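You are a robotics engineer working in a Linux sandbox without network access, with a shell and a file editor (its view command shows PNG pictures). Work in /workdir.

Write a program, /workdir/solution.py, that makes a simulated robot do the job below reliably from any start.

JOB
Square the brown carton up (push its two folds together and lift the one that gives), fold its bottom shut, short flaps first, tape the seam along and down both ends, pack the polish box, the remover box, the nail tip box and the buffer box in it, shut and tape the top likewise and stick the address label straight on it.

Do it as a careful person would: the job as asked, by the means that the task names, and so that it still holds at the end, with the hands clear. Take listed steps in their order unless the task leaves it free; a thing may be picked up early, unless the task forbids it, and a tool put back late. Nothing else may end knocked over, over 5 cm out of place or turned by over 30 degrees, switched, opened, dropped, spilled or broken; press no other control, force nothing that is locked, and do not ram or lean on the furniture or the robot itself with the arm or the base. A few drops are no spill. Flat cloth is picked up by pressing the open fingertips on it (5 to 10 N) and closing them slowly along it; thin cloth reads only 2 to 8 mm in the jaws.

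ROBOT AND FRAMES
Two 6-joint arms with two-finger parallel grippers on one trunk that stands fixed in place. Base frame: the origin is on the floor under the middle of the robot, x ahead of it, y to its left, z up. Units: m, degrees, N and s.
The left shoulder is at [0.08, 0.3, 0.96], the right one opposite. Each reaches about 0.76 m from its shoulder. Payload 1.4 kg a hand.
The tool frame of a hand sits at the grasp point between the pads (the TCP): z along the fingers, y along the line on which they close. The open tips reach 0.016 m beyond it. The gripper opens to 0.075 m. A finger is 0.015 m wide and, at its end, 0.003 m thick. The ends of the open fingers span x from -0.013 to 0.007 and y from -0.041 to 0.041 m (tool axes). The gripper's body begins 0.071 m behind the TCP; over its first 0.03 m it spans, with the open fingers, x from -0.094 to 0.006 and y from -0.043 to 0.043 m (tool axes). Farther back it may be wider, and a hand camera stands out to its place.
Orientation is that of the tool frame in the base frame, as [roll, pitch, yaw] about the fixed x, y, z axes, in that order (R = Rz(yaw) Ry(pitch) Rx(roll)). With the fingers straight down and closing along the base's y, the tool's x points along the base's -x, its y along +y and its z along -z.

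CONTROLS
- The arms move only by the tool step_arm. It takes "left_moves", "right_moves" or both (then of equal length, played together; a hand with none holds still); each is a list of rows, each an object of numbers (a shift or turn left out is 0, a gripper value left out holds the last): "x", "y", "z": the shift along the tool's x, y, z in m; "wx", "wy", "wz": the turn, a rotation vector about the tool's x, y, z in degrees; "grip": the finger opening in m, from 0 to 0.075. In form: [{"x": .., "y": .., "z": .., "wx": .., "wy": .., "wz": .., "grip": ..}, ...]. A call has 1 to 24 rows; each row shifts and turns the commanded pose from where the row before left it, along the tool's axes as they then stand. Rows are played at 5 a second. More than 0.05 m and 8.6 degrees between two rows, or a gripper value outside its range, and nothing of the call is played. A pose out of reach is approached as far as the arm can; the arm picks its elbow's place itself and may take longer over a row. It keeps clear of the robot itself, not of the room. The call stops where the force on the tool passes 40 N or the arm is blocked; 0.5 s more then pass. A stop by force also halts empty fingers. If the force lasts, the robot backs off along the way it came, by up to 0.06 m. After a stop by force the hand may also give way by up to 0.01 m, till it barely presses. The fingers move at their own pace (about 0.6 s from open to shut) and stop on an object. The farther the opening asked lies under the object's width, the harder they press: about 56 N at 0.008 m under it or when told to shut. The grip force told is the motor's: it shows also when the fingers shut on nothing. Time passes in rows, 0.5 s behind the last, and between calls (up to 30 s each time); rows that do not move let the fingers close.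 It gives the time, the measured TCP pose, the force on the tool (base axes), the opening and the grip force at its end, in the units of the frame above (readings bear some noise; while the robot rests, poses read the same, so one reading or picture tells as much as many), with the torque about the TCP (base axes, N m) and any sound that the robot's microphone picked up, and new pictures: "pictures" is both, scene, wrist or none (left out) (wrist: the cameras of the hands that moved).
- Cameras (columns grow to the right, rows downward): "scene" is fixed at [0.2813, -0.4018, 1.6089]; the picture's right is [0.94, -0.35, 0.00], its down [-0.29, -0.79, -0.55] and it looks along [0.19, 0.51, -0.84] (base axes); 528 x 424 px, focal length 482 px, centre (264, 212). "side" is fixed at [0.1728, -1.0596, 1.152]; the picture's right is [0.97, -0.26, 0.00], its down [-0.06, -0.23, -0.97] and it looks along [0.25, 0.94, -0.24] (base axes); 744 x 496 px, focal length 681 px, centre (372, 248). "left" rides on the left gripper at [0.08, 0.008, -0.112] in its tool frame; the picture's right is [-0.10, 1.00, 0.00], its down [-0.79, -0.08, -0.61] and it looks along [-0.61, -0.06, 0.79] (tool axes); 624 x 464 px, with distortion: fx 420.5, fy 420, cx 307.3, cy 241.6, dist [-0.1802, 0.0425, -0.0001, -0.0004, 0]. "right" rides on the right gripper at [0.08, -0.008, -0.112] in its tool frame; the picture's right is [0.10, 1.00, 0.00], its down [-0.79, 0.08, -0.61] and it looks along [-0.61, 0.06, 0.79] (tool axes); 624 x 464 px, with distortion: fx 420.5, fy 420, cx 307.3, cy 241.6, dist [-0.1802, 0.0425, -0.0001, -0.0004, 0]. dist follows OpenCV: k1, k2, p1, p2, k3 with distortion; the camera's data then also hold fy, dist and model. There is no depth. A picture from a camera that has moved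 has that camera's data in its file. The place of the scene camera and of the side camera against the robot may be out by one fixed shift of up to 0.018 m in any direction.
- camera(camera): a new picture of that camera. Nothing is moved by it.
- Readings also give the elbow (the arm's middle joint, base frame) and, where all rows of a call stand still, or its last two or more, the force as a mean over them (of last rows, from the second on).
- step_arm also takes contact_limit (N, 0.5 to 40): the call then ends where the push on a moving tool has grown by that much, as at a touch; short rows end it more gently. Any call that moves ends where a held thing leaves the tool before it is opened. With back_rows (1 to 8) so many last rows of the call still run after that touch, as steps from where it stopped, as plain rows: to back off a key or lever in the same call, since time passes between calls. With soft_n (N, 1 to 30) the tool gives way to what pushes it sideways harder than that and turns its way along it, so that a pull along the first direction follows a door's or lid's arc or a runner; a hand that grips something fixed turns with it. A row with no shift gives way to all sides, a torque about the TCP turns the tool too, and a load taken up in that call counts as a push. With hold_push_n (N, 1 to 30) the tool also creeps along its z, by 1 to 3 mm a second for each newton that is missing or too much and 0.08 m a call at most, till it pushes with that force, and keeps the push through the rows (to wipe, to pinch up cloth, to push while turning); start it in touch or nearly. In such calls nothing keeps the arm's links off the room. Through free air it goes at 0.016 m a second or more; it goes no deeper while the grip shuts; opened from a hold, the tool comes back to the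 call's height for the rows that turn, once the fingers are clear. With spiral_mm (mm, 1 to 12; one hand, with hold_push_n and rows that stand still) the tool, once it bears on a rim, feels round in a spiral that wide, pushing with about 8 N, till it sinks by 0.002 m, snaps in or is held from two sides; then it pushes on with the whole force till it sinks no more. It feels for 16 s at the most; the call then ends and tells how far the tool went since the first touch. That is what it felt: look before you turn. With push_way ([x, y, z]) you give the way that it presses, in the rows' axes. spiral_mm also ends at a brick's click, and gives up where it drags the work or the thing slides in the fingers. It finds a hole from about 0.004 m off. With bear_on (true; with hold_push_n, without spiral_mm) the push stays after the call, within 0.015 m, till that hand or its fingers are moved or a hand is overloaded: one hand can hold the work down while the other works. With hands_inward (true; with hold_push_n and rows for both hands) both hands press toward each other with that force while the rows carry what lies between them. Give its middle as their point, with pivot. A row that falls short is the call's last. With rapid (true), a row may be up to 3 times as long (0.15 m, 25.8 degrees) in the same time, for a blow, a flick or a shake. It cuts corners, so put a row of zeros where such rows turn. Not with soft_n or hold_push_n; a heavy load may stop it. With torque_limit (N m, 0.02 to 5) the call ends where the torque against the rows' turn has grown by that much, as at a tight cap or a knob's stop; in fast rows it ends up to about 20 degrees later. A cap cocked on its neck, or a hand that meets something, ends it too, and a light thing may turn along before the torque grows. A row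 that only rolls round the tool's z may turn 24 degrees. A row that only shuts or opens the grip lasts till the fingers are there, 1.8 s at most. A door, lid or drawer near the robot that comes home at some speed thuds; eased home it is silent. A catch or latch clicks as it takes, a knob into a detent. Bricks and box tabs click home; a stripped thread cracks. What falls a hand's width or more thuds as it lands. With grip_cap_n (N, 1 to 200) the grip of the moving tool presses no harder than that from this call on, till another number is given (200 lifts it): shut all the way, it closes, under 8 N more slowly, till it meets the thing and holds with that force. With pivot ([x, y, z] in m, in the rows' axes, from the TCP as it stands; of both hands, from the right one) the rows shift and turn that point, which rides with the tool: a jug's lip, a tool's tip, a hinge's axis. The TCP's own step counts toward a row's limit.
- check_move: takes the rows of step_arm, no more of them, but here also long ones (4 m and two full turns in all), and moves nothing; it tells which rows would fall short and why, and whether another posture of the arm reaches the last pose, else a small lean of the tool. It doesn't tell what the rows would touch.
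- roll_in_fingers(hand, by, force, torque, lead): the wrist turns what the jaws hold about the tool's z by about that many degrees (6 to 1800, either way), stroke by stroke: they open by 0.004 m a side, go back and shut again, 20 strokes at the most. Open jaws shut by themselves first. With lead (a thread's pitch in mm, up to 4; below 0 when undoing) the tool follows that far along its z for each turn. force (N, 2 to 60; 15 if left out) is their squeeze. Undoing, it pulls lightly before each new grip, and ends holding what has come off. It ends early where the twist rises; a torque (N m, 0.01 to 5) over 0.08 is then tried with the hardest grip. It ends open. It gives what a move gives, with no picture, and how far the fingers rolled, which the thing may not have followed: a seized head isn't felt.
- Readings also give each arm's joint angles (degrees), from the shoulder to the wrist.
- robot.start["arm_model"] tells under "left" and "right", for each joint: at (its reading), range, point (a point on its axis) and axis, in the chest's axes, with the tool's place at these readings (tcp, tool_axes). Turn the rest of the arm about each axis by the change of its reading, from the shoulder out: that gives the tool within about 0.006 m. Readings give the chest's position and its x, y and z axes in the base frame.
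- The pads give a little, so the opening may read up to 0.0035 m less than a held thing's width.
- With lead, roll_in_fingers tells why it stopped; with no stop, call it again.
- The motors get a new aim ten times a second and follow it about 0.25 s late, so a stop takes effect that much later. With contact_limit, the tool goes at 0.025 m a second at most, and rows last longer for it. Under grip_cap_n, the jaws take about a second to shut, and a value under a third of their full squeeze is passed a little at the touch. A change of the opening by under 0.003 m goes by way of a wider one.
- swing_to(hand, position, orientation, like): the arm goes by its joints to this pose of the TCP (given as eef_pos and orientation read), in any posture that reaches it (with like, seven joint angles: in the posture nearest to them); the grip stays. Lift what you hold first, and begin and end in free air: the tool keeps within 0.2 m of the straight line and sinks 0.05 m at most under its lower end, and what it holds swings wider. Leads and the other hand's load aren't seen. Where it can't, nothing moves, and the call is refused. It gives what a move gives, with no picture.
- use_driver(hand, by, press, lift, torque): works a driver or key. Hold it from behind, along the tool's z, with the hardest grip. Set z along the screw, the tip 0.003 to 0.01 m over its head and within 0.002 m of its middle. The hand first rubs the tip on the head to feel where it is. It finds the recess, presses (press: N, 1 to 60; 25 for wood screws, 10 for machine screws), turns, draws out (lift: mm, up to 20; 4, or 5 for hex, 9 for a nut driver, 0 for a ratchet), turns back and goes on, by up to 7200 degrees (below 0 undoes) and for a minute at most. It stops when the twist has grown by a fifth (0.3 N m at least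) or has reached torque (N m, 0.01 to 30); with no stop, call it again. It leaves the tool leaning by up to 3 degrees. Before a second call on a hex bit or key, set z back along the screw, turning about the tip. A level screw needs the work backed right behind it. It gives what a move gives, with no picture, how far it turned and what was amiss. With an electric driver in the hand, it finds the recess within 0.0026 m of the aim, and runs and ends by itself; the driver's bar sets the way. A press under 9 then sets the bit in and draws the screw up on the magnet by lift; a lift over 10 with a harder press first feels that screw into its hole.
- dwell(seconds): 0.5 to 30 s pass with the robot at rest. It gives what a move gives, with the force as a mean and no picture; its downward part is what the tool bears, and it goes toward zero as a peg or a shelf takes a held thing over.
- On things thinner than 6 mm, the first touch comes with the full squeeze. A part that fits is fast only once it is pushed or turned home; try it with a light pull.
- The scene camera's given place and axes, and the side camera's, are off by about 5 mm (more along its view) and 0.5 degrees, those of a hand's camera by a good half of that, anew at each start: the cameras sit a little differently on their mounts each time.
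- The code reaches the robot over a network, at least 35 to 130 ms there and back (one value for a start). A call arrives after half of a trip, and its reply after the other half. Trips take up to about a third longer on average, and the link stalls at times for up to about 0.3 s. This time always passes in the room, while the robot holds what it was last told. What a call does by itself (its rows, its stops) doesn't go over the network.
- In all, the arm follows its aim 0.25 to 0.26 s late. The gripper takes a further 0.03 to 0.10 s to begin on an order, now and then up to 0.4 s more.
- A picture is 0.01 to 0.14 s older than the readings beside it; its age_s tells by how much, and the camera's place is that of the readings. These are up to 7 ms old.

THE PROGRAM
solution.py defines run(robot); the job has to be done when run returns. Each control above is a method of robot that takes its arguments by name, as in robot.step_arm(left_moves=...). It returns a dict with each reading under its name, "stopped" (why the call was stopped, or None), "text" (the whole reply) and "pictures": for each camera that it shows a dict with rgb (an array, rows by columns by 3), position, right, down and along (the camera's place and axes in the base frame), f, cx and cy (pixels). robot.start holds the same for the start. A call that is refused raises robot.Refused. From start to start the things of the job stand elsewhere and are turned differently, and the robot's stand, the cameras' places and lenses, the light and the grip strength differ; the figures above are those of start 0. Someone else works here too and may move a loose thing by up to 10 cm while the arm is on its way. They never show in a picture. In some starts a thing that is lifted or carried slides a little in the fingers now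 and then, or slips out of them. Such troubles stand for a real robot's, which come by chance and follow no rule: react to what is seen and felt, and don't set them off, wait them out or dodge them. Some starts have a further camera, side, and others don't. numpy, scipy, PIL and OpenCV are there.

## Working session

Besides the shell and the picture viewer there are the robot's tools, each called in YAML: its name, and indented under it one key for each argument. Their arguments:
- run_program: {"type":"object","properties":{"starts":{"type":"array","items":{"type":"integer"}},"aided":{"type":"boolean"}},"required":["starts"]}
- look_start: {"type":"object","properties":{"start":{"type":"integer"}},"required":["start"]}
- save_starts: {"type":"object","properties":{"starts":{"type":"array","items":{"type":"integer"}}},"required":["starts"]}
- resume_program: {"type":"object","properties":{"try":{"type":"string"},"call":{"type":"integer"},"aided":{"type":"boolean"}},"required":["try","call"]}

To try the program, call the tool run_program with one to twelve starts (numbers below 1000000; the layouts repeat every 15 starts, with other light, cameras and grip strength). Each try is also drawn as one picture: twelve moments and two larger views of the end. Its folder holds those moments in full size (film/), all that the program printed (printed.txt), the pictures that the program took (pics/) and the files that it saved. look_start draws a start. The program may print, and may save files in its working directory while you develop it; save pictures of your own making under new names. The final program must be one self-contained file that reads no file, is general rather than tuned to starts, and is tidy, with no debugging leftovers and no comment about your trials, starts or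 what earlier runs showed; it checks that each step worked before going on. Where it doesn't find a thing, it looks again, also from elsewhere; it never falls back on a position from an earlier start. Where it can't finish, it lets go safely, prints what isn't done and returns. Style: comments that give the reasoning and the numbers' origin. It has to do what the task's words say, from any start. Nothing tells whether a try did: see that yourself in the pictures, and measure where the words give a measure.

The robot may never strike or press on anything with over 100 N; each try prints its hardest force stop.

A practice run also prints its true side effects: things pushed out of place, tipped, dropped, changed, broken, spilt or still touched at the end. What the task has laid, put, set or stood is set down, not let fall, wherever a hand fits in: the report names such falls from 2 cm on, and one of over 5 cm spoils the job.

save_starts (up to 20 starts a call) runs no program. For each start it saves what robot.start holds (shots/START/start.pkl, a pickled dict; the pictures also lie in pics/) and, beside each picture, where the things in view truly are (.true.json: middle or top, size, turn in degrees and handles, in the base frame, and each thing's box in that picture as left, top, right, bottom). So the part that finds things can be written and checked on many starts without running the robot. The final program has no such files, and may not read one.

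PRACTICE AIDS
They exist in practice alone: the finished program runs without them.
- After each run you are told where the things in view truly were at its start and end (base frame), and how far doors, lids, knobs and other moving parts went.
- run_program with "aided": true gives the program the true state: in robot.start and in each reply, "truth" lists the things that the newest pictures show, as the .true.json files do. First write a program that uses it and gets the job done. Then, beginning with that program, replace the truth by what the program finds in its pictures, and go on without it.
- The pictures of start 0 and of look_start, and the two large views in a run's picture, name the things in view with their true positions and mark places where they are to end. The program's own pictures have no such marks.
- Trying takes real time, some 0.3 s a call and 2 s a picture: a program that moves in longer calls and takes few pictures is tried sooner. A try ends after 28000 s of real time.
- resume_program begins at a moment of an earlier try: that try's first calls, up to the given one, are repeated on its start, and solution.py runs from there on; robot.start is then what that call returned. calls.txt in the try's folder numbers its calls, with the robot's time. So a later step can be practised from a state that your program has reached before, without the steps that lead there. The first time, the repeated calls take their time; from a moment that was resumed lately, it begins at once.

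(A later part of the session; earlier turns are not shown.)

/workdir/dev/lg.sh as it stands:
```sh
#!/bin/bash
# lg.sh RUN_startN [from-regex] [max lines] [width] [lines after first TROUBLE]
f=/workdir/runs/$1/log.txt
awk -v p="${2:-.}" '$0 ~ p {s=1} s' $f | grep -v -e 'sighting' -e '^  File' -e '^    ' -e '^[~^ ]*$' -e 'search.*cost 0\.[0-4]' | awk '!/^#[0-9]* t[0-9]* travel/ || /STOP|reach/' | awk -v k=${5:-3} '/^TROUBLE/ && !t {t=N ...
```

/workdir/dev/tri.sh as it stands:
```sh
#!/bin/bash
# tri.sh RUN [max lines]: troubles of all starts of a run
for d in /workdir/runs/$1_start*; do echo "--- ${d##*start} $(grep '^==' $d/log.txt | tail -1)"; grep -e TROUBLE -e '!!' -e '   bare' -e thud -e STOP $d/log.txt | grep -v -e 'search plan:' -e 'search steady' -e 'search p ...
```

```bash
cd /workdir; cp -r src src_091; dev/tri.sh 091 8 | grep -v search | cut -c1-220 | head -150
```

```text
--- 200 == clear_hands (call 564)
--- 202 == clear_hands (call 792)
TROUBLE open_folds:1498 a finger slid over its fold
TROUBLE open_folds:1498 a finger slid over its fold
#192 t404 take_gun:1805 R[.608 -.514 .987] e[-2 2 -12] F[0 0 1] w22 G(-5 0 27 a-63) STOP 10 (right hand): the arm was blocked
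#193 t406 take_gun:1806 R[.608 -.514 .987] e[0 0 0] F[-1 0 0] w22 G(-5 -1 26 a-63) STOP 4 (right hand): the arm was blocked
#195 t408 take_gun:1811 L[.466 -.024 .923] e[7 -24 30] F[-1 0 5] w52 R[.605 -.513 1.004] e[0 -1 -49] F[0 0 -3] w22 G(-7 -0 28 a-63
#229 t466 roll:1947 R[.454 -.172 1.155] e[-7 -10 -39] F[0 0 -2] w22 STOP 3 (right hand): the arm was blocked
#237 t480 roll:1958 R[.473 -.059 1.154] e[-8 -6 -43] F[0 0 0] w22 STOP 8 (right hand): the arm was blocked
#253 t516 follow:873 R[.602 -.511 1.056] e[-1 -9 -21] F[1 1 -4] w22 STOP 16 (right hand): the arm was blocked
--- 203 == clear_hands (call 593)
--- 205 == clear_hands (call 566)
--- 206 == clear_hands (call 648)
TROUBLE pick:2132 the polish box is not between the fingers
--- 207 == clear_hands (call 565)
--- 208 == pack (call 247)
#299 t627 follow:873 L[.406 .186 .865] e[33 219 54] F[3 -1 0] w12 STOP 9 (left hand): the held thing left the tool
TROUBLE follow:873 9 (left hand): the held thing left the tool
TROUBLE pick:2132 the remover box is not between the fingers
#344 t697 push_free:2092 L[.467 .147 .807] e[-3 -43 -18] F[-1 1 0] w16 STOP 5 (left hand): the force on the tool passed its limit 
TROUBLE push_free:2092 5 (left hand): the force on the tool passed its limit at 56 N (the readings are from 
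--- 209 == clear_hands (call 598)
#297 t592 follow:873 L[.434 .109 .855] e[44 83 42] F[0 -1 0] w11 STOP 8 (left hand): the held thing left the tool
TROUBLE follow:873 8 (left hand): the held thing left the tool
--- 211 == clear_hands (call 622)
#323 t706 follow:873 R[.459 -.221 .962] e[2 23 7] F[2 0 1] w19 heard: thud
TROUBLE follow:873 12 (right hand): the held thing left the tool
--- 213 == stick_label (call 504)
--- 92 == clear_hands (call 564)
--- 98 == clear_hands (call 587)
```

```bash
cd /workdir; cat src/h_pack.py
```

```text
    # ----- packing

    def around(self, name):
        """All that a box may lie against, without what it lies on."""
        parts = sum((parts for thing, parts in self.things.items() if thing != name), self.carton.parts())
        return Blocks([part for part in parts if part[:, 2].max() > self.things[name][0][:, 2].min() + 0.015])

    def room_beside(self, name, along=0.0):
        """The room for a finger beside a box, were that shifted along itself."""
        half = self.sizes[name][1] / 2
        sides = [(along + x, y, 0) for x in (-0.02, 0.02) for y in (-half, half)]
        return self.around(name).gap(balls_of(apply(self.places[name], sides)))

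    def nearer_hand(self, name):
        return "left" if np.linalg.norm((self.places[name][:3, 3] - SHOULDER["right"])[:2]) > 0.44 else "right"

    def push_free(self, name):
        """Push a box by its end, out from beside whatever leaves no room for a finger."""
        hand, box, blocks, half = self.nearer_hand(name), self.places[name], self.around(name), self.sizes[name][0] / 2

        def way(shift, heading, dip):
            start, end = -math.copysign(half + 0.02, shift), shift - math.copysign(half + 0.007, shift)
            return [{hand: tip_pose(apply(box, (x, 0, z)), hand_axes(heading, dip))}
                    for x, z in ((start, 0.06), (start, 0), (end, 0), ((start + 4 * end) / 5, 0.06))]

        def cost(shift, *how):
            front = apply(box, [(math.copysign(half, shift) + share * shift, 0, 0) for share in (0.5, 1)])
            return (self.strain(way(shift, *how), blocks) + 2 * lack(self.room_beside(name, shift), 0.025)
                    + 0.2 * lack(blocks.gap(balls_of(front)), 0.02) + lack(front[1, 0] - self.edge, 0.02))

        heading = bearing(hand, box[:3, 3])
        stances = way(*search(cost, (0, -0.11, 0.11), (heading, heading - 90, heading + 90), (85, 55, 110)))
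        self.park(*SIDE)
        self.travel(stances[0], {hand: 0.0})
        self.arms.move(*stances[1:], speed=0.05)
        self.find_box(name, box, 0.2, (), hand)

    def pick(self, hand, name, behind, dips, leans):
        """Take a box across its width, so far behind its middle; gives the hand's pose in the box's frame."""
        arms = self.arms

        def opening():
            """So wide that a finger, some 0.005 thick, goes down the middle of the narrower gap."""
            return min(self.sizes[name][1] + self.room_beside(name) - 0.005, 0.075)

        def gripping(heading, dip, lean):
            box, hold = self.places[name], box_hold(self.sizes[name], behind, dip)
            end = level(0, 0, 180 * (cos(heading - yaw_of(box)) < 0), 0)  # its two ends look alike
            return box @ end @ tip_pose(apply(hold, TIP), turn(X, lean) @ hold[:3, :3])

        def plan():
            blocks, wide = self.around(name), opening()

            def way(*how):
                T = gripping(*how)
                return [{hand: shifted(T @ pose(-0.03 * UP), 0.04 * UP)}, {hand: T}]

            def cost(*how):
                return self.strain(way(*how), blocks, None, wide) + abs(how[2]) / 20

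            how = min((search(cost, (end, end, end), dips, leans) for end in yaw_of(self.places[name]) + vec(0, 180)),
                      key=lambda how: cost(*how))
            if cost(*how) > 7 or wide < self.sizes[name][1] + 0.007:
                raise Trouble(f"the hand can't get at the {name}")
            return way(*how)[0], *how

        how = self.close_in(name, plan, lambda *where: self.find_box(name, *where, hand), {hand: 0.075})
        T, size, wide = gripping(*how), self.sizes[name], opening()
        arms.move({hand: shifted(T, 0.03 * UP)}, {hand: T}, rest=1, grip={hand: wide})
        # If it was moved meanwhile, a finger may stand on it, and would flip it over in shutting.
        on_top = (arms.at(hand) - T)[2, 3] > 0.009 and arms.reply[hand + "_ft_force"][2] > 8
        if on_top or not 0.016 < arms.shut(hand, force=22) < size[1] + 0.008:
            arms.move(grip={hand: wide}, rest=3)
            arms.move({hand: shifted(T, 0.03 * UP)})
            raise Trouble(f"the {name} is not between the fingers")
        hold = box_hold(size, behind, how[1])
        arms.load[hand] = apply(inv(hold), box_shape(size)), 0.6, inv(hold)[:3, 3]
        self.taken_from[hand] = T
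        del self.things[name]
        arms.move({hand: shifted(T, 0.05 * UP)}, speed=0.1)
        return hold

    def set_down(self, hand, name, hold, way):
        """Bring the held box along a way of its poses, and let go of it at the last."""
        arms, stances = self.arms, [{hand: box @ hold} for box in way]
        self.travel(stances[0])
        arms.move(*stances[1:], speed=0.05, rest=2)
        self.expect(stances[-1], 0.02, f"the {name} does not go down to its place")
        del arms.load[hand]
        if arms.opening(hand) < 0.01:
            raise Trouble(f"the {name} slipped out of the fingers")
        arms.move(grip={hand: arms.opening(hand) + 0.015}, rest=3)
        arms.move(*stances[-2::-1], speed=0.08)
        self.places[name] = way[-1]
        self.things[name] = [apply(way[-1], box_shape(self.sizes[name]))]

    def hand_over(self, name):
        """The left hand sets a box down beside the carton, where the right one can take it from above."""
        hold = self.pick("left", name, 0.0, (70, 35, 95), (0, -20, 20))
        blocks = Blocks(sum(self.things.values(), self.carton.parts()))
        size = self.sizes[name]

        def cost(*place):
            box = level(*place, TABLE + size[2] / 2)
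            corners = apply(box, box_shape(size))
            return (lack(corners[:, 0].min() - self.edge, 0.03) + lack(blocks.gap(balls_of(corners)), 0.025)
                    + sum(self.strain([{hand: shifted(box @ T, lift * UP)} for lift in (0, 0.07)], blocks, None, 0.075)
                          for hand, T in (("left", hold), ("right", box_hold(size, 0.022, 95)))))

        x, y, _ = apply(self.carton.spot, (0, END + 0.09, 0))
        box = level(*search(cost, (x, x - 0.12, x + 0.1), (y, y - 0.05, y + 0.08), (-10, -60, 40)), TABLE + size[2] / 2)
        self.set_down("left", name, hold, [shifted(box, 0.05 * UP), box])

    def room_for_boxes(self, carton):
        """The gap between the carton and the nearest box that is still to be packed."""
        return Blocks(carton.parts()).gap(balls_of(np.vstack([self.things[name][0] for name in BOXES if name in self.things])))

    def move_to_pack(self):
        """Set the carton before the right arm, which has to reach into it from straight above."""
        blocks, (x, y, _) = self.blocks(), self.work_spot()

        def cost(*place):
            carton = self.carton.at(level(*place))
            stances = [{"right": box @ box_hold(self.sizes[name], 0.022, 95)}
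                       for name in list(BOXES)[:2] for box in way_in(carton, self.sizes, name)[::3]]
            return (self.crowding(carton) + 2 * lack(self.room_for_boxes(carton), 0.06)
                    + self.strain(stances + [by_short_flaps(carton, 50)], blocks))

        x = max(self.edge + 0.115, 0.35)
        self.carry_by_short_flaps(level(*search(cost, (x, x - 0.03, x + 0.06), (min(y - 0.14, -0.2), y - 0.25, y), (0, -15, 15))))
        self.arms.move(grip=both(0.03), rest=2)
        self.arms.move({hand: shifted(self.arms.at(hand), 0.05 * UP) for hand in SIDE})

    def is_inside(self, name):
        """Look into the carton for a box, leaving out what the walls and flaps hide."""
        box = way_in(self.carton, self.sizes, name)[-1]
        views = self.look_at(box[:3, 3], {"right": yaw_of(self.carton.spot)}, 108, 0.36, 28) + self.eyes.views("scene")
        self.fit_carton(views, flaps=4, shift=0.01)
        for view in views:
            for side in range(4):
                if apply(inv(self.carton.wall(side)[0]), view.T[:3, 3])[0] > 0:
                    view.hide(self.carton.parts()[3 * side:3 * side + 2], 0.004)
        corners = apply(box, box_shape(self.sizes[name]))
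        # In the brown shade only a part of it keeps its colour.
        windows = [(view.draw([corners]) * view.clear, view.colour(BOXES[name][0])[0]) for view in views]
        return sum((window * has).sum() for window, has in windows) > 0.08 * sum(window.sum() for window, _ in windows)

    def put_in(self, name):
        if self.nearer_hand(name) == "left":
            self.park("right")
            self.hand_over(name)
        self.park("left")
        hold = self.pick("right", name, 0.022, (95, 95, 95), (0, 0, 0))
        self.approach(lambda: ({"right": way_in(self.carton, self.sizes, name)[0] @ hold},))
        self.set_down("right", name, hold, way_in(self.carton, self.sizes, name))

    def pack_box(self, name, *later):
        """After a mishap, this box and the later ones are sought anew."""
        for _ in range(7):
            self.see_carton(flaps=6)
            try:
                return self.put_in(name)
            except Trouble:
                self.back_off()
            self.lower_loads()
            if self.is_inside(name):
                return
            for box in (name, *later):
                self.find_box(box, self.places[box], 0.4, self.eyes.views(*self.eyes.fixed))
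            if self.room_for_boxes(self.carton) < 0.04:
                self.persist(self.move_to_pack, flaps=10)
            if self.room_beside(name) < 0.014:
                self.push_free(name)
        raise Trouble(f"the {name} is not in the carton")

    def pack(self):
        self.persist(self.move_to_pack, flaps=10)
        names = list(BOXES)
        while names:
            self.pack_box(*names)
            self.things.pop(names.pop(0), None)
        self.see_carton(flaps=6)
```

```bash
cd /workdir; dev/lg.sh 091_start208 '== pack' 400 200 400 | tail -90; grep -n -i -E "remover|feeder|label" runs/091_start208/printed.txt | tail -20 | cut -c1-300; ls runs/091_start208 | head -30
```

```text
 fit137 seek:1106 purple m0.60 .335 .080 -76.5 true ([.326, .097, .757], -88.0)
 fit138 seek:1106 purple m0.60 .337 .078 -75.3 true ([.326, .097, .757], -88.0)
 fit139 seek:1106 purple m0.52 .353 .057 -64.1 true ([.326, .097, .757], -88.0)
 fit140 seek:1106 purple m0.53 .354 .056 -64.1 true ([.326, .097, .757], -88.0)
 fit141 seek:1106 purple m0.24 .386 -.003 -56.7 true ([.326, .097, .757], -88.0)
 fit142 seek:1106 purple m0.36 .400 -.016 -60.4 true ([.326, .097, .757], -88.0)
#309 follow:872 L[.33 .165 .97 ] w35 
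#310 follow:873 L[.263 .146 .986] w75 
 fit143 seek:1106 purple m0.99 .325 .098 -87.5 true ([.326, .097, .757], -88.0)
 fit144 seek:1106 purple m0.99 .325 .098 93.0 true ([.326, .097, .757], -88.0)
 fit145 seek:1106 purple m0.56 .319 .103 -96.7 true ([.326, .097, .757], -88.0)
 fit146 seek:1106 purple m0.55 .319 .103 83.1 true ([.326, .097, .757], -88.0)
 fit147 seek:1106 purple m0.68 .316 .105 -84.3 true ([.326, .097, .757], -88.0)
 fit148 seek:1106 purple m0.69 .316 .105 -86.0 true ([.326, .097, .757], -88.0)
 fit149 seek:1106 purple m0.31 .301 .114 -79.6 true ([.326, .097, .757], -88.0)
 fit150 seek:1106 purple m0.30 .301 .115 -79.2 true ([.326, .097, .757], -88.0)
 fit151 seek:1106 yellow m1.00 .406 .103 -87.9 true ([.409, .1, .759], -88.0)
 fit152 seek:1106 yellow m1.00 .406 .103 -87.7 true ([.409, .1, .759], -88.0)
 fit153 seek:1106 yellow m0.68 .415 .082 -98.4 true ([.409, .1, .759], -88.0)
 fit154 seek:1106 yellow m0.70 .414 .085 -97.6 true ([.409, .1, .759], -88.0)
 fit155 seek:1106 yellow m0.89 .428 .059 -83.7 true ([.409, .1, .759], -88.0)
 fit156 seek:1106 yellow m0.89 .428 .059 -84.0 true ([.409, .1, .759], -88.0)
 fit157 seek:1106 yellow m0.87 .474 -.031 -73.8 true ([.409, .1, .759], -88.0)
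 fit158 seek:1106 yellow m0.67 .468 -.018 -75.5 true ([.409, .1, .759], -88.0)
#314 follow:873 L[.275 -.062 .988] w75 R[.262 -.388 .979] w75 | C[.365 -.237 .79 ] y-3 p-90 w88 lB90 rB90 
 fit159 fit_carton:970 card m0.91 .364 -.236 -2.5 1.3 5.1 1.6 1.8 true C[ .365 -.237 .79 ] y-3 p-90 w88 bB90 lB90 rB90
#318 follow:873 R[.361 -.359 1.108] w75 | C[.365 -.237 .79 ] y-3 p-90 w88 bB90 fB90 lB90 
#319 follow:873 L[.399 .24 .837] w75 | C[.365 -.237 .79 ] y-3 p-90 w88 rB90 
 fit160 seek:1106 teal m1.00 .404 .223 -88.8 true ([.405, .221, .765], -89.0)
 fit161 seek:1106 teal m1.00 .404 .223 -88.8 true ([.405, .221, .765], -89.0)
 fit162 seek:1106 teal m1.00 .404 .223 -88.8 true ([.405, .221, .765], -89.0)
 fit163 seek:1106 teal m1.00 .404 .223 -88.8 true ([.405, .221, .765], -89.0)
 fit164 seek:1106 teal m0.44 .403 .259 -89.4 true ([.405, .221, .765], -89.0)
 fit165 seek:1106 teal m0.35 .403 .259 -89.6 true ([.405, .221, .765], -89.0)
 fit166 seek:1106 teal m0.02 .400 .250 -94.0 true ([.405, .221, .765], -89.0)
#321 follow:873 L[.399 .24 .836] w75 
#322 pick:2126 L[.402 .223 .769] w75 
#323 pick:2129 L[.403 .223 .768] 
#324 pick:2130 L[.403 .223 .768] w74 
#325 pick:2131 L[.402 .224 .797] w74 
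TROUBLE pick:2132 the remover box is not between the fingers
#326 back_off:912 L[.401 .224 .797] w74 R[.361 -.359 1.108] w75 
#327 back_off:916 L[.401 .243 .878] w74 R[.331 -.353 1.184] w75 | C[.365 -.237 .79 ] y-3 p-90 w88 lB90 
#328 follow:873 R[.28 -.266 .956] w75 | C[.365 -.237 .79 ] y-3 p-90 w88 bB90 rB90 
 fit167 fit_carton:970 card m0.95 .364 -.239 -3.8 .4 4.0 1.4 -.5 true C[ .365 -.237 .79 ] y-3 p-90 w88 bB90 rB90
 fit168 seek:1106 teal m0.18 .444 .228 -67.8 true ([.474, .209, .765], -89.0)
 fit169 seek:1106 teal m0.18 .444 .228 -67.8 true ([.474, .209, .765], -89.0)
 fit170 seek:1106 teal m-.03 .424 .233 -66.6 true ([.474, .209, .765], -89.0)
 fit171 seek:1106 teal m0.00 .398 .255 -66.4 true ([.474, .209, .765], -89.0)
#333 follow:873 L[.321 .242 .989] w74 
 fit172 seek:1106 teal m1.00 .470 .209 -89.2 true ([.474, .209, .765], -89.0)
 fit173 seek:1106 teal m1.00 .470 .209 -89.1 true ([.474, .209, .765], -89.0)
 fit174 seek:1106 teal m1.00 .470 .209 -89.2 true ([.474, .209, .765], -89.0)
 fit175 seek:1106 teal m1.00 .470 .209 -89.1 true ([.474, .209, .765], -89.0)
 fit176 seek:1106 teal m0.87 .452 .214 -90.2 true ([.474, .209, .765], -89.0)
 fit177 seek:1106 teal m0.87 .451 .214 -90.0 true ([.474, .209, .765], -89.0)
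 fit178 seek:1106 teal m0.27 .422 .220 -90.5 true ([.474, .209, .765], -89.0)
 fit179 seek:1106 teal m0.26 .421 .220 -90.5 true ([.474, .209, .765], -89.0)
 fit180 seek:1106 purple m0.65 .325 .102 113.4 true ([.326, .097, .757], -88.0)
 fit181 seek:1106 purple m0.66 .326 .101 -66.9 true ([.326, .097, .757], -88.0)
 fit182 seek:1106 purple m0.60 .333 .087 102.2 true ([.326, .097, .757], -88.0)
 fit183 seek:1106 purple m0.60 .332 .088 -77.4 true ([.326, .097, .757], -88.0)
 fit184 seek:1106 purple m0.53 .352 .059 116.9 true ([.326, .097, .757], -88.0)
 fit185 seek:1106 purple m0.54 .353 .058 -63.0 true ([.326, .097, .757], -88.0)
 fit186 seek:1106 purple m0.26 .390 -.004 121.6 true ([.326, .097, .757], -88.0)
 fit187 seek:1106 purple m0.36 .400 -.017 -60.4 true ([.326, .097, .757], -88.0)
#337 follow:873 L[.261 .145 .982] w74 
 fit188 seek:1106 purple m0.99 .326 .099 93.1 true ([.326, .097, .757], -88.0)
 fit189 seek:1106 purple m0.99 .325 .099 -86.9 true ([.326, .097, .757], -88.0)
 fit190 seek:1106 purple m0.55 .320 .104 83.6 true ([.326, .097, .757], -88.0)
 fit191 seek:1106 purple m0.55 .320 .104 -96.4 true ([.326, .097, .757], -88.0)
 fit192 seek:1106 purple m0.68 .316 .106 95.5 true ([.326, .097, .757], -88.0)
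 fit193 seek:1106 purple m0.69 .317 .105 -85.5 true ([.326, .097, .757], -88.0)
 fit194 seek:1106 purple m0.31 .300 .115 105.9 true ([.326, .097, .757], -88.0)
 fit195 seek:1106 purple m0.31 .301 .115 -78.1 true ([.326, .097, .757], -88.0)
 fit196 seek:1106 yellow m0.99 .405 .103 -86.9 true ([.409, .1, .759], -88.0)
 fit197 seek:1106 yellow m0.99 .405 .103 -86.8 true ([.409, .1, .759], -88.0)
 fit198 seek:1106 yellow m0.72 .416 .081 -101.8 true ([.409, .1, .759], -88.0)
 fit199 seek:1106 yellow m0.72 .416 .079 -102.3 true ([.409, .1, .759], -88.0)
 fit200 seek:1106 yellow m0.93 .428 .059 -83.6 true ([.409, .1, .759], -88.0)
 fit201 seek:1106 yellow m0.94 .428 .058 -82.8 true ([.409, .1, .759], -88.0)
 fit202 seek:1106 yellow m0.92 .474 -.032 -74.4 true ([.409, .1, .759], -88.0)
 fit203 seek:1106 yellow m0.66 .469 -.019 -75.2 true ([.409, .1, .759], -88.0)
#341 follow:873 L[.35 .353 1.106] w74 R[.361 -.358 1.106] w75 
#342 follow:872 L[.46 .263 .978] w74 | C[.365 -.237 .79 ] y-3 p-90 w88 rB90 
#343 follow:873 L[.47 .142 .825] w38 | C[.365 -.237 .79 ] y-3 p-90 w88 lB90 
#344 push_free:2092 L[.467 .147 .807] e[-3 -43 -18] w16 STOP stopped in row 5 (left hand): the force on the tool passed its limit at 56 N (the readings 
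TROUBLE push_free:2092 stopped in row 5 (left hand): the force on the tool passed its limit at 56 N (the readings are from 
olution.py", line 2092, in push_free
<run_path>.Trouble: stopped in row 5 (left hand): the force on the tool passed its limit at 56 N (the readings are from after the stop); the commanded pose is now the measured one
calls.txt
film
film.png
fit001.jpg
fit001.pkl
fit002.jpg
fit002.pkl
fit003.jpg
fit003.pkl
fit004.jpg
fit004.pkl
fit005.jpg
fit005.pkl
fit006.jpg
fit006.pkl
fit007.jpg
fit007.pkl
fit008.jpg
fit008.pkl
fit009.jpg
fit009.pkl
fit010.jpg
fit010.pkl
fit011.jpg
fit011.pkl
fit012.jpg
fit012.pkl
fit013.jpg
fit013.pkl
fit014.jpg
```

```bash
cd /workdir; cat src/i_label.py; cat src/z_run.py
```

```text
    # ----- labelling

    def plan_taking(self):
        """The hand, heading, roll and dip with which the label is best taken."""
        blocks, feeder = self.blocks("feeder"), Blocks(self.things["feeder"])

        def cost(how):
            hand, heading, _, dip = how  # best held level, by its end, and by the hand on its side of the bench
            return (self.strain(drawing_off(self.places["label"], *how), blocks, feeder, 0.03)
                    + (dip / 30) ** 2 + (heading / 80) ** 2 + 0.7 * (hand == "right"))

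        # The fingers' sloping edges must not point into the feeder.
        return min(((hand, heading, roll, dip) for hand in SIDE for roll in (90, -90)
                    for heading in np.linspace(roll / 2, -roll, 19) for dip in range(0, 31, 5)), key=cost)

    def plan_labelling(self, hand, heading, roll, dip):
        """For a label that is taken so: the carton's best spot, and the label's yaw on it."""
        blocks, (x, y, yaw), plans = self.blocks(), self.carton.values[:3], []
        taking = np.vstack([balls for stance in drawing_off(self.places["label"], hand, heading, roll, dip)
                            for balls in self.shape(hand, posture(hand, stance[hand]), 0.03)])
        for turned in (-90, 0, 90, 180):
            def cost(x, y, yaw, *ways):
                carton = self.carton.at(level(x, y, yaw))
                (place, stance), solid = offering(carton, hand, heading, roll, turned), Blocks(carton.parts())
                stances = [*pinning(stance, place, heading, *ways[:2]), on_ends(carton.spot, (30, 30, *ways[2:]))]
                return self.crowding(carton) + self.strain(stances, blocks, solid, 0.02) + lack(solid.gap(taking), 0.025)

            easiest = wrap(-60 * SIDE[hand] - turned - heading)  # the hand then points across the bench
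            if abs(easiest - yaw) < 95:
                best = search(cost, (x, x - 0.08, x + 0.12), (y, y - 0.2, y + 0.08),
                              (np.clip(yaw, easiest - 25, easiest + 25), easiest - 45, easiest + 45),
                              *PINS, (70, 25, 100), (70, 25, 100))
                crosswise = 4 * abs(cos(turned))  # the leaflet shows it lengthwise
                plans += [(cost(*best) + crosswise + 0.3, *best[:3], turned), (cost(x, y, yaw, *best[3:]) + crosswise, x, y, yaw, turned)]
        _, *spot, turned = min(plans)
        return level(*spot), turned

    def slide_to(self, spot):
        """Slide and turn the shut carton between the fingers."""
        def plan():
            first, last = (self.choose(lambda *how: [on_ends(each, how), on_ends(each, how, out=0.02)],
                                       (30, 20, 60), (30, 20, 60), (70, 25, 100), (70, 25, 100), carton=self.carton.at(each))
                           for each in (self.carton.spot, spot))
            return on_ends(self.carton.spot, first, out=0.02, up=0.05), first, last

        first, last = self.approach(plan, both(0.0))
        start, self.carton = self.carton.spot, self.carton.at(spot)
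        self.arms.move(on_ends(start, first, out=0.012), on_ends(start, first),
                       *[on_ends(blend(start, spot, share), first + share * (last - first), 6) for share in np.linspace(0, 1, 8)],
                       on_ends(spot, last), on_ends(spot, last, out=0.02), speed=0.04)
        self.see_carton()

    def see_label(self):
        """The label on its feeder, from two sides and from ever farther off."""
        label = self.places["label"]
        for aside, away in ((25, 0.28), (10, 0.34), (40, 0.4)):
            views = [self.look_at(label[:3, 3], {"left": bearing("left", label[:3, 3]) + s * aside}, 100, away, 26)[0]
                     for s in (-1, 1)]
            if self.find_label(label, views):
                return self.park("left")
        raise Trouble("the label was not found")

    def take_label(self):
        """Pinch the end that sticks out of the feeder, from its front or its side, and draw the label off.

        The carton is first set to suit that hold. Gives the arguments of offering.
        """
        arms = self.arms
        for _ in range(4):
            self.park(*SIDE)
            self.see_label()
            hand, heading, roll, _ = how = self.plan_taking()
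            spot, turned = self.plan_labelling(*how)
            for _ in range(3):
                if not self.stands_at(spot):
                    self.slide_to(spot)
            before, at, drawn = drawing_off(self.places["label"], *how)
            self.park(OTHER[hand])
            self.travel(before, {hand: 0.03})
            found, match = self.refine(self.eyes.views("scene"), "white", [LABEL], self.places["label"])
            if match < 0.4 or distance(found, self.places["label"]) < 0.02:
                break
        arms.move(at, speed=0.04, rest=1)
        arms.shut(hand)
        arms.move(drawn, speed=0.03)
        arms.load[hand] = apply(inv(label_hold(heading, 0, roll)), LABEL), 0.0, TIP
        self.taken_from |= at
        return hand, heading, roll, turned

    def label_off(self, hand, place, above=0.0):
        """The label's pose in the frame of its place, as a hand sees it together with the carton; None if it isn't there.

        Held above the carton, it droops by an unknown angle.
        """
        view, = self.look_at(place[:3, 3], {hand: bearing(hand, place[:3, 3])}, 105, 0.3, 26)
        on_rim, droop = inv(self.carton.rim) @ place, 12 * bool(above)

        def label(x):
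            return [apply(level(*x[:3], place[2, 3] + above) @ pose(axes=spin((*x[3:], 0))), LABEL)]

        on_card = view.within(view.draw(self.carton.parts()))  # the table beside it is white too
        fit = Fit([on_card], "white", label, [*place[:2, 3], yaw_of(place), 0, 0], (0.02, 0.02, 15, droop, droop))
        view.hide(label(fit.values), 0.004)
        self.see_carton([view], shift=0.01)
        return inv(self.carton.rim @ on_rim) @ level(*fit.values[:3], place[2, 3]) if fit.match > 0.4 else None

    def line_up(self, hand, *how):
        """Hold the label just over its place and correct the hand until the label is seen to lie straight.

        Gives the stance that lays its far edge down, or None if the fingers are empty.
        """
        error = pose()

        def offered(off):
            place, stance = offering(self.carton, hand, *how, off)
            return {hand: place @ inv(error) @ inv(place) @ stance[hand]}

        self.park(OTHER[hand])
        self.travel(offered(0.04))
        for _ in range(5):
            self.arms.move(offered(0.014), speed=0.04, rest=2)
            place = offering(self.carton, hand, *how)[0]
            off = self.label_off(OTHER[hand], place, 0.019)
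            if off is None:
                return None
            if distance(place, offering(self.carton, hand, *how)[0]) < 0.005:  # else it is the carton that has moved
                error = error @ off
                if abs(yaw_of(off)) < 1 and distance(off, pose()) < 0.005:
                    break
        return offered(0.0)

    def press_label(self, down, hand, heading, *how):
        """One hand pins the label down while the other draws out from under it, then presses it on.

        Gives what label_off then sees.
        """
        arms, other = self.arms, OTHER[hand]
        place, point = offering(self.carton, hand, heading, *how)[0], pin_point(heading)
        label = arms.load.pop(hand)  # no longer a thing to keep clear of
        way = self.choose(lambda *way: pinning(down, place, heading, *way), *PINS, opening=0.02)

        def dab(x, y, force=0.0, off=0.0):
            return dabbing(other, place, x, y, *way, force, off)

        self.travel(dab(*point, off=0.035), {other: 0.02})  # a little apart, so that the label can't swivel
        arms.move(down, speed=0.02, rest=2)
        arms.move(dab(*point, off=0.002), dab(*point, 2, -0.002), speed=0.03, rest=1)
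        arms.move(grip={hand: 0.006}, rest=3)
        arms.move(dab(*point, 5, -0.006), rest=1)  # the height is unsure by some millimetres, and the lid gives
        arms.move({hand: down[hand] @ pose(-0.04 * UP)}, speed=0.02)
        arms.shut(hand)  # on the label, should that have stuck to the finger
        arms.load[hand] = label
        arms.move(dab(*point), dab(*point, off=0.035))
        for each in (other, hand):  # the arms are in each other's way, so they leave as they came
            self.park(each)
        self.travel(dab(0, 0, off=0.035))
        for x, y in ((0, 0), (-0.032, -0.008), (-0.032, 0.008), (0.032, 0.008), (0.032, -0.008)):
            arms.move(dab(x, y, off=0.012), dab(x, y), dab(x, y, 10, -0.004), speed=0.04, rest=2)
            arms.move({other: shifted(arms.at(other), 0.012 * UP)}, speed=0.04)
        arms.move(dab(0, 0, off=0.04))
        return self.label_off(other, place)

    def lay_label(self, hand, *how):
        """Lay the held label on, again if it stays on the finger. Gives how it lies; None if the fingers are empty."""
        for _ in range(3):
            down = self.line_up(hand, *how)
            off = self.press_label(down, hand, *how) if down else None
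            if off is not None or not down:
                del self.arms.load[hand]
                return off
        raise Trouble("the label sticks to the finger")

    def stick_label(self):
        for _ in range(3):
            off = self.lay_label(*self.persist(self.take_label))
            if off is not None:
                break
        if off is None or abs(yaw_of(off)) > 5:
            raise Trouble("the label is not seen straight on the carton")

    # ----- ending

    def clear_hands(self):
        """Put down whatever is still held, and take both hands away from the work."""
        if "gun's place" in self.places and "gun" not in self.things:
            self.despite_slips(self.put_gun_back)
        self.lower_loads()
        self.park(*SIDE)

    def lower_loads(self):
        """Set a held box or label down where it was taken from."""
        for hand in list(self.arms.load):
            T = self.taken_from[hand]
            self.travel({hand: shifted(T, 0.05 * UP)})
            self.arms.move({hand: T}, rest=2)
            del self.arms.load[hand]
            self.arms.move(grip={hand: min(self.arms.opening(hand) + 0.015, 0.075)}, rest=3)
            self.arms.move({hand: T @ pose(-0.05 * UP)})


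def run(robot):
    job = Job(robot)
    steps = [("find the things", job.survey),
             ("square the carton up", job.square_up),
             ("turn it bottom up", job.stand_bottom_up),
             ("fold the bottom shut", job.shut_flaps),
             ("tape the bottom", job.tape_seam),
             ("turn it upright", job.stand_upright),
             ("pack the four boxes", job.pack),
             ("fold the top shut", job.shut_flaps),
             ("tape the top", job.tape_seam),
             ("stick the label on", job.stick_label)]
    try:
        try:
            while steps:
                steps[0][1]()
                del steps[0]
        except (Trouble, robot.Refused) as trouble:
            print(f"Stopped, as {trouble}. Not done: {', '.join(what for what, _ in steps)}.")
            job.back_off()
        job.clear_hands()
    except (Trouble, robot.Refused) as trouble:
        print(f"The hands could not be cleared, as {trouble}.")
```

```bash
cd /workdir; ls runs/091_start208/film runs/091_start208/pics | tail -30; grep -n "#34[0-9]" runs/091_start208/log.txt | cut -c1-400; tail -30 runs/091_start208/printed.txt | cut -c1-300
```

```text
350_side.json
350_side.png
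352_left.json
352_left.png
353_right.json
353_right.png
354_scene.json
354_scene.png
357_left.json
357_left.png
366_right.json
366_right.png
367_scene.json
367_scene.png
368_scene.json
368_scene.png
369_side.json
369_side.png
371_left.json
371_left.png
372_scene.json
372_scene.png
373_side.json
373_side.png
375_left.json
375_left.png
376_scene.json
376_scene.png
377_side.json
377_side.png
524:#341 t691 follow:873<travel:862 L[.35 .353 1.106] e[2 3 -2] F[0 -1 0] w74 R[.361 -.358 1.106] e[1 1 -1] F[1 0 0] w75 
525:#342 t693 follow:872<travel:862 L[.46 .263 .978] e[-1 0 2] F[0 0 2] w74 | C[.365 -.237 .79 ] y-3 p-90 r-0 w88 rB90 bT-1 fT0 lT1 rT-1 
526:#343 t695 follow:873<travel:862 L[.47 .142 .825] e[-1 1 0] F[-1 -1 2] w38 | C[.365 -.237 .79 ] y-3 p-90 r0 w88 lB90 bT-1 fT0 lT1 rT-1 
527:#344 t697 push_free:2092<pack_box:2230 L[.467 .147 .807] e[-3 -43 -18] F[-1 1 0] w16 STOP stopped in row 5 (left hand): the force on the tool passed its limit at 56 N (the readings 
FAILED pack Trouble('stopped in row 5 (left hand): the force on the tool passed its limit at 56 N (the readings 
C[ 0.365 -0.237  0.79 ] y-3 p-90 r0 w88 lB90 bT-1 fT0 lT1 rT-1
```

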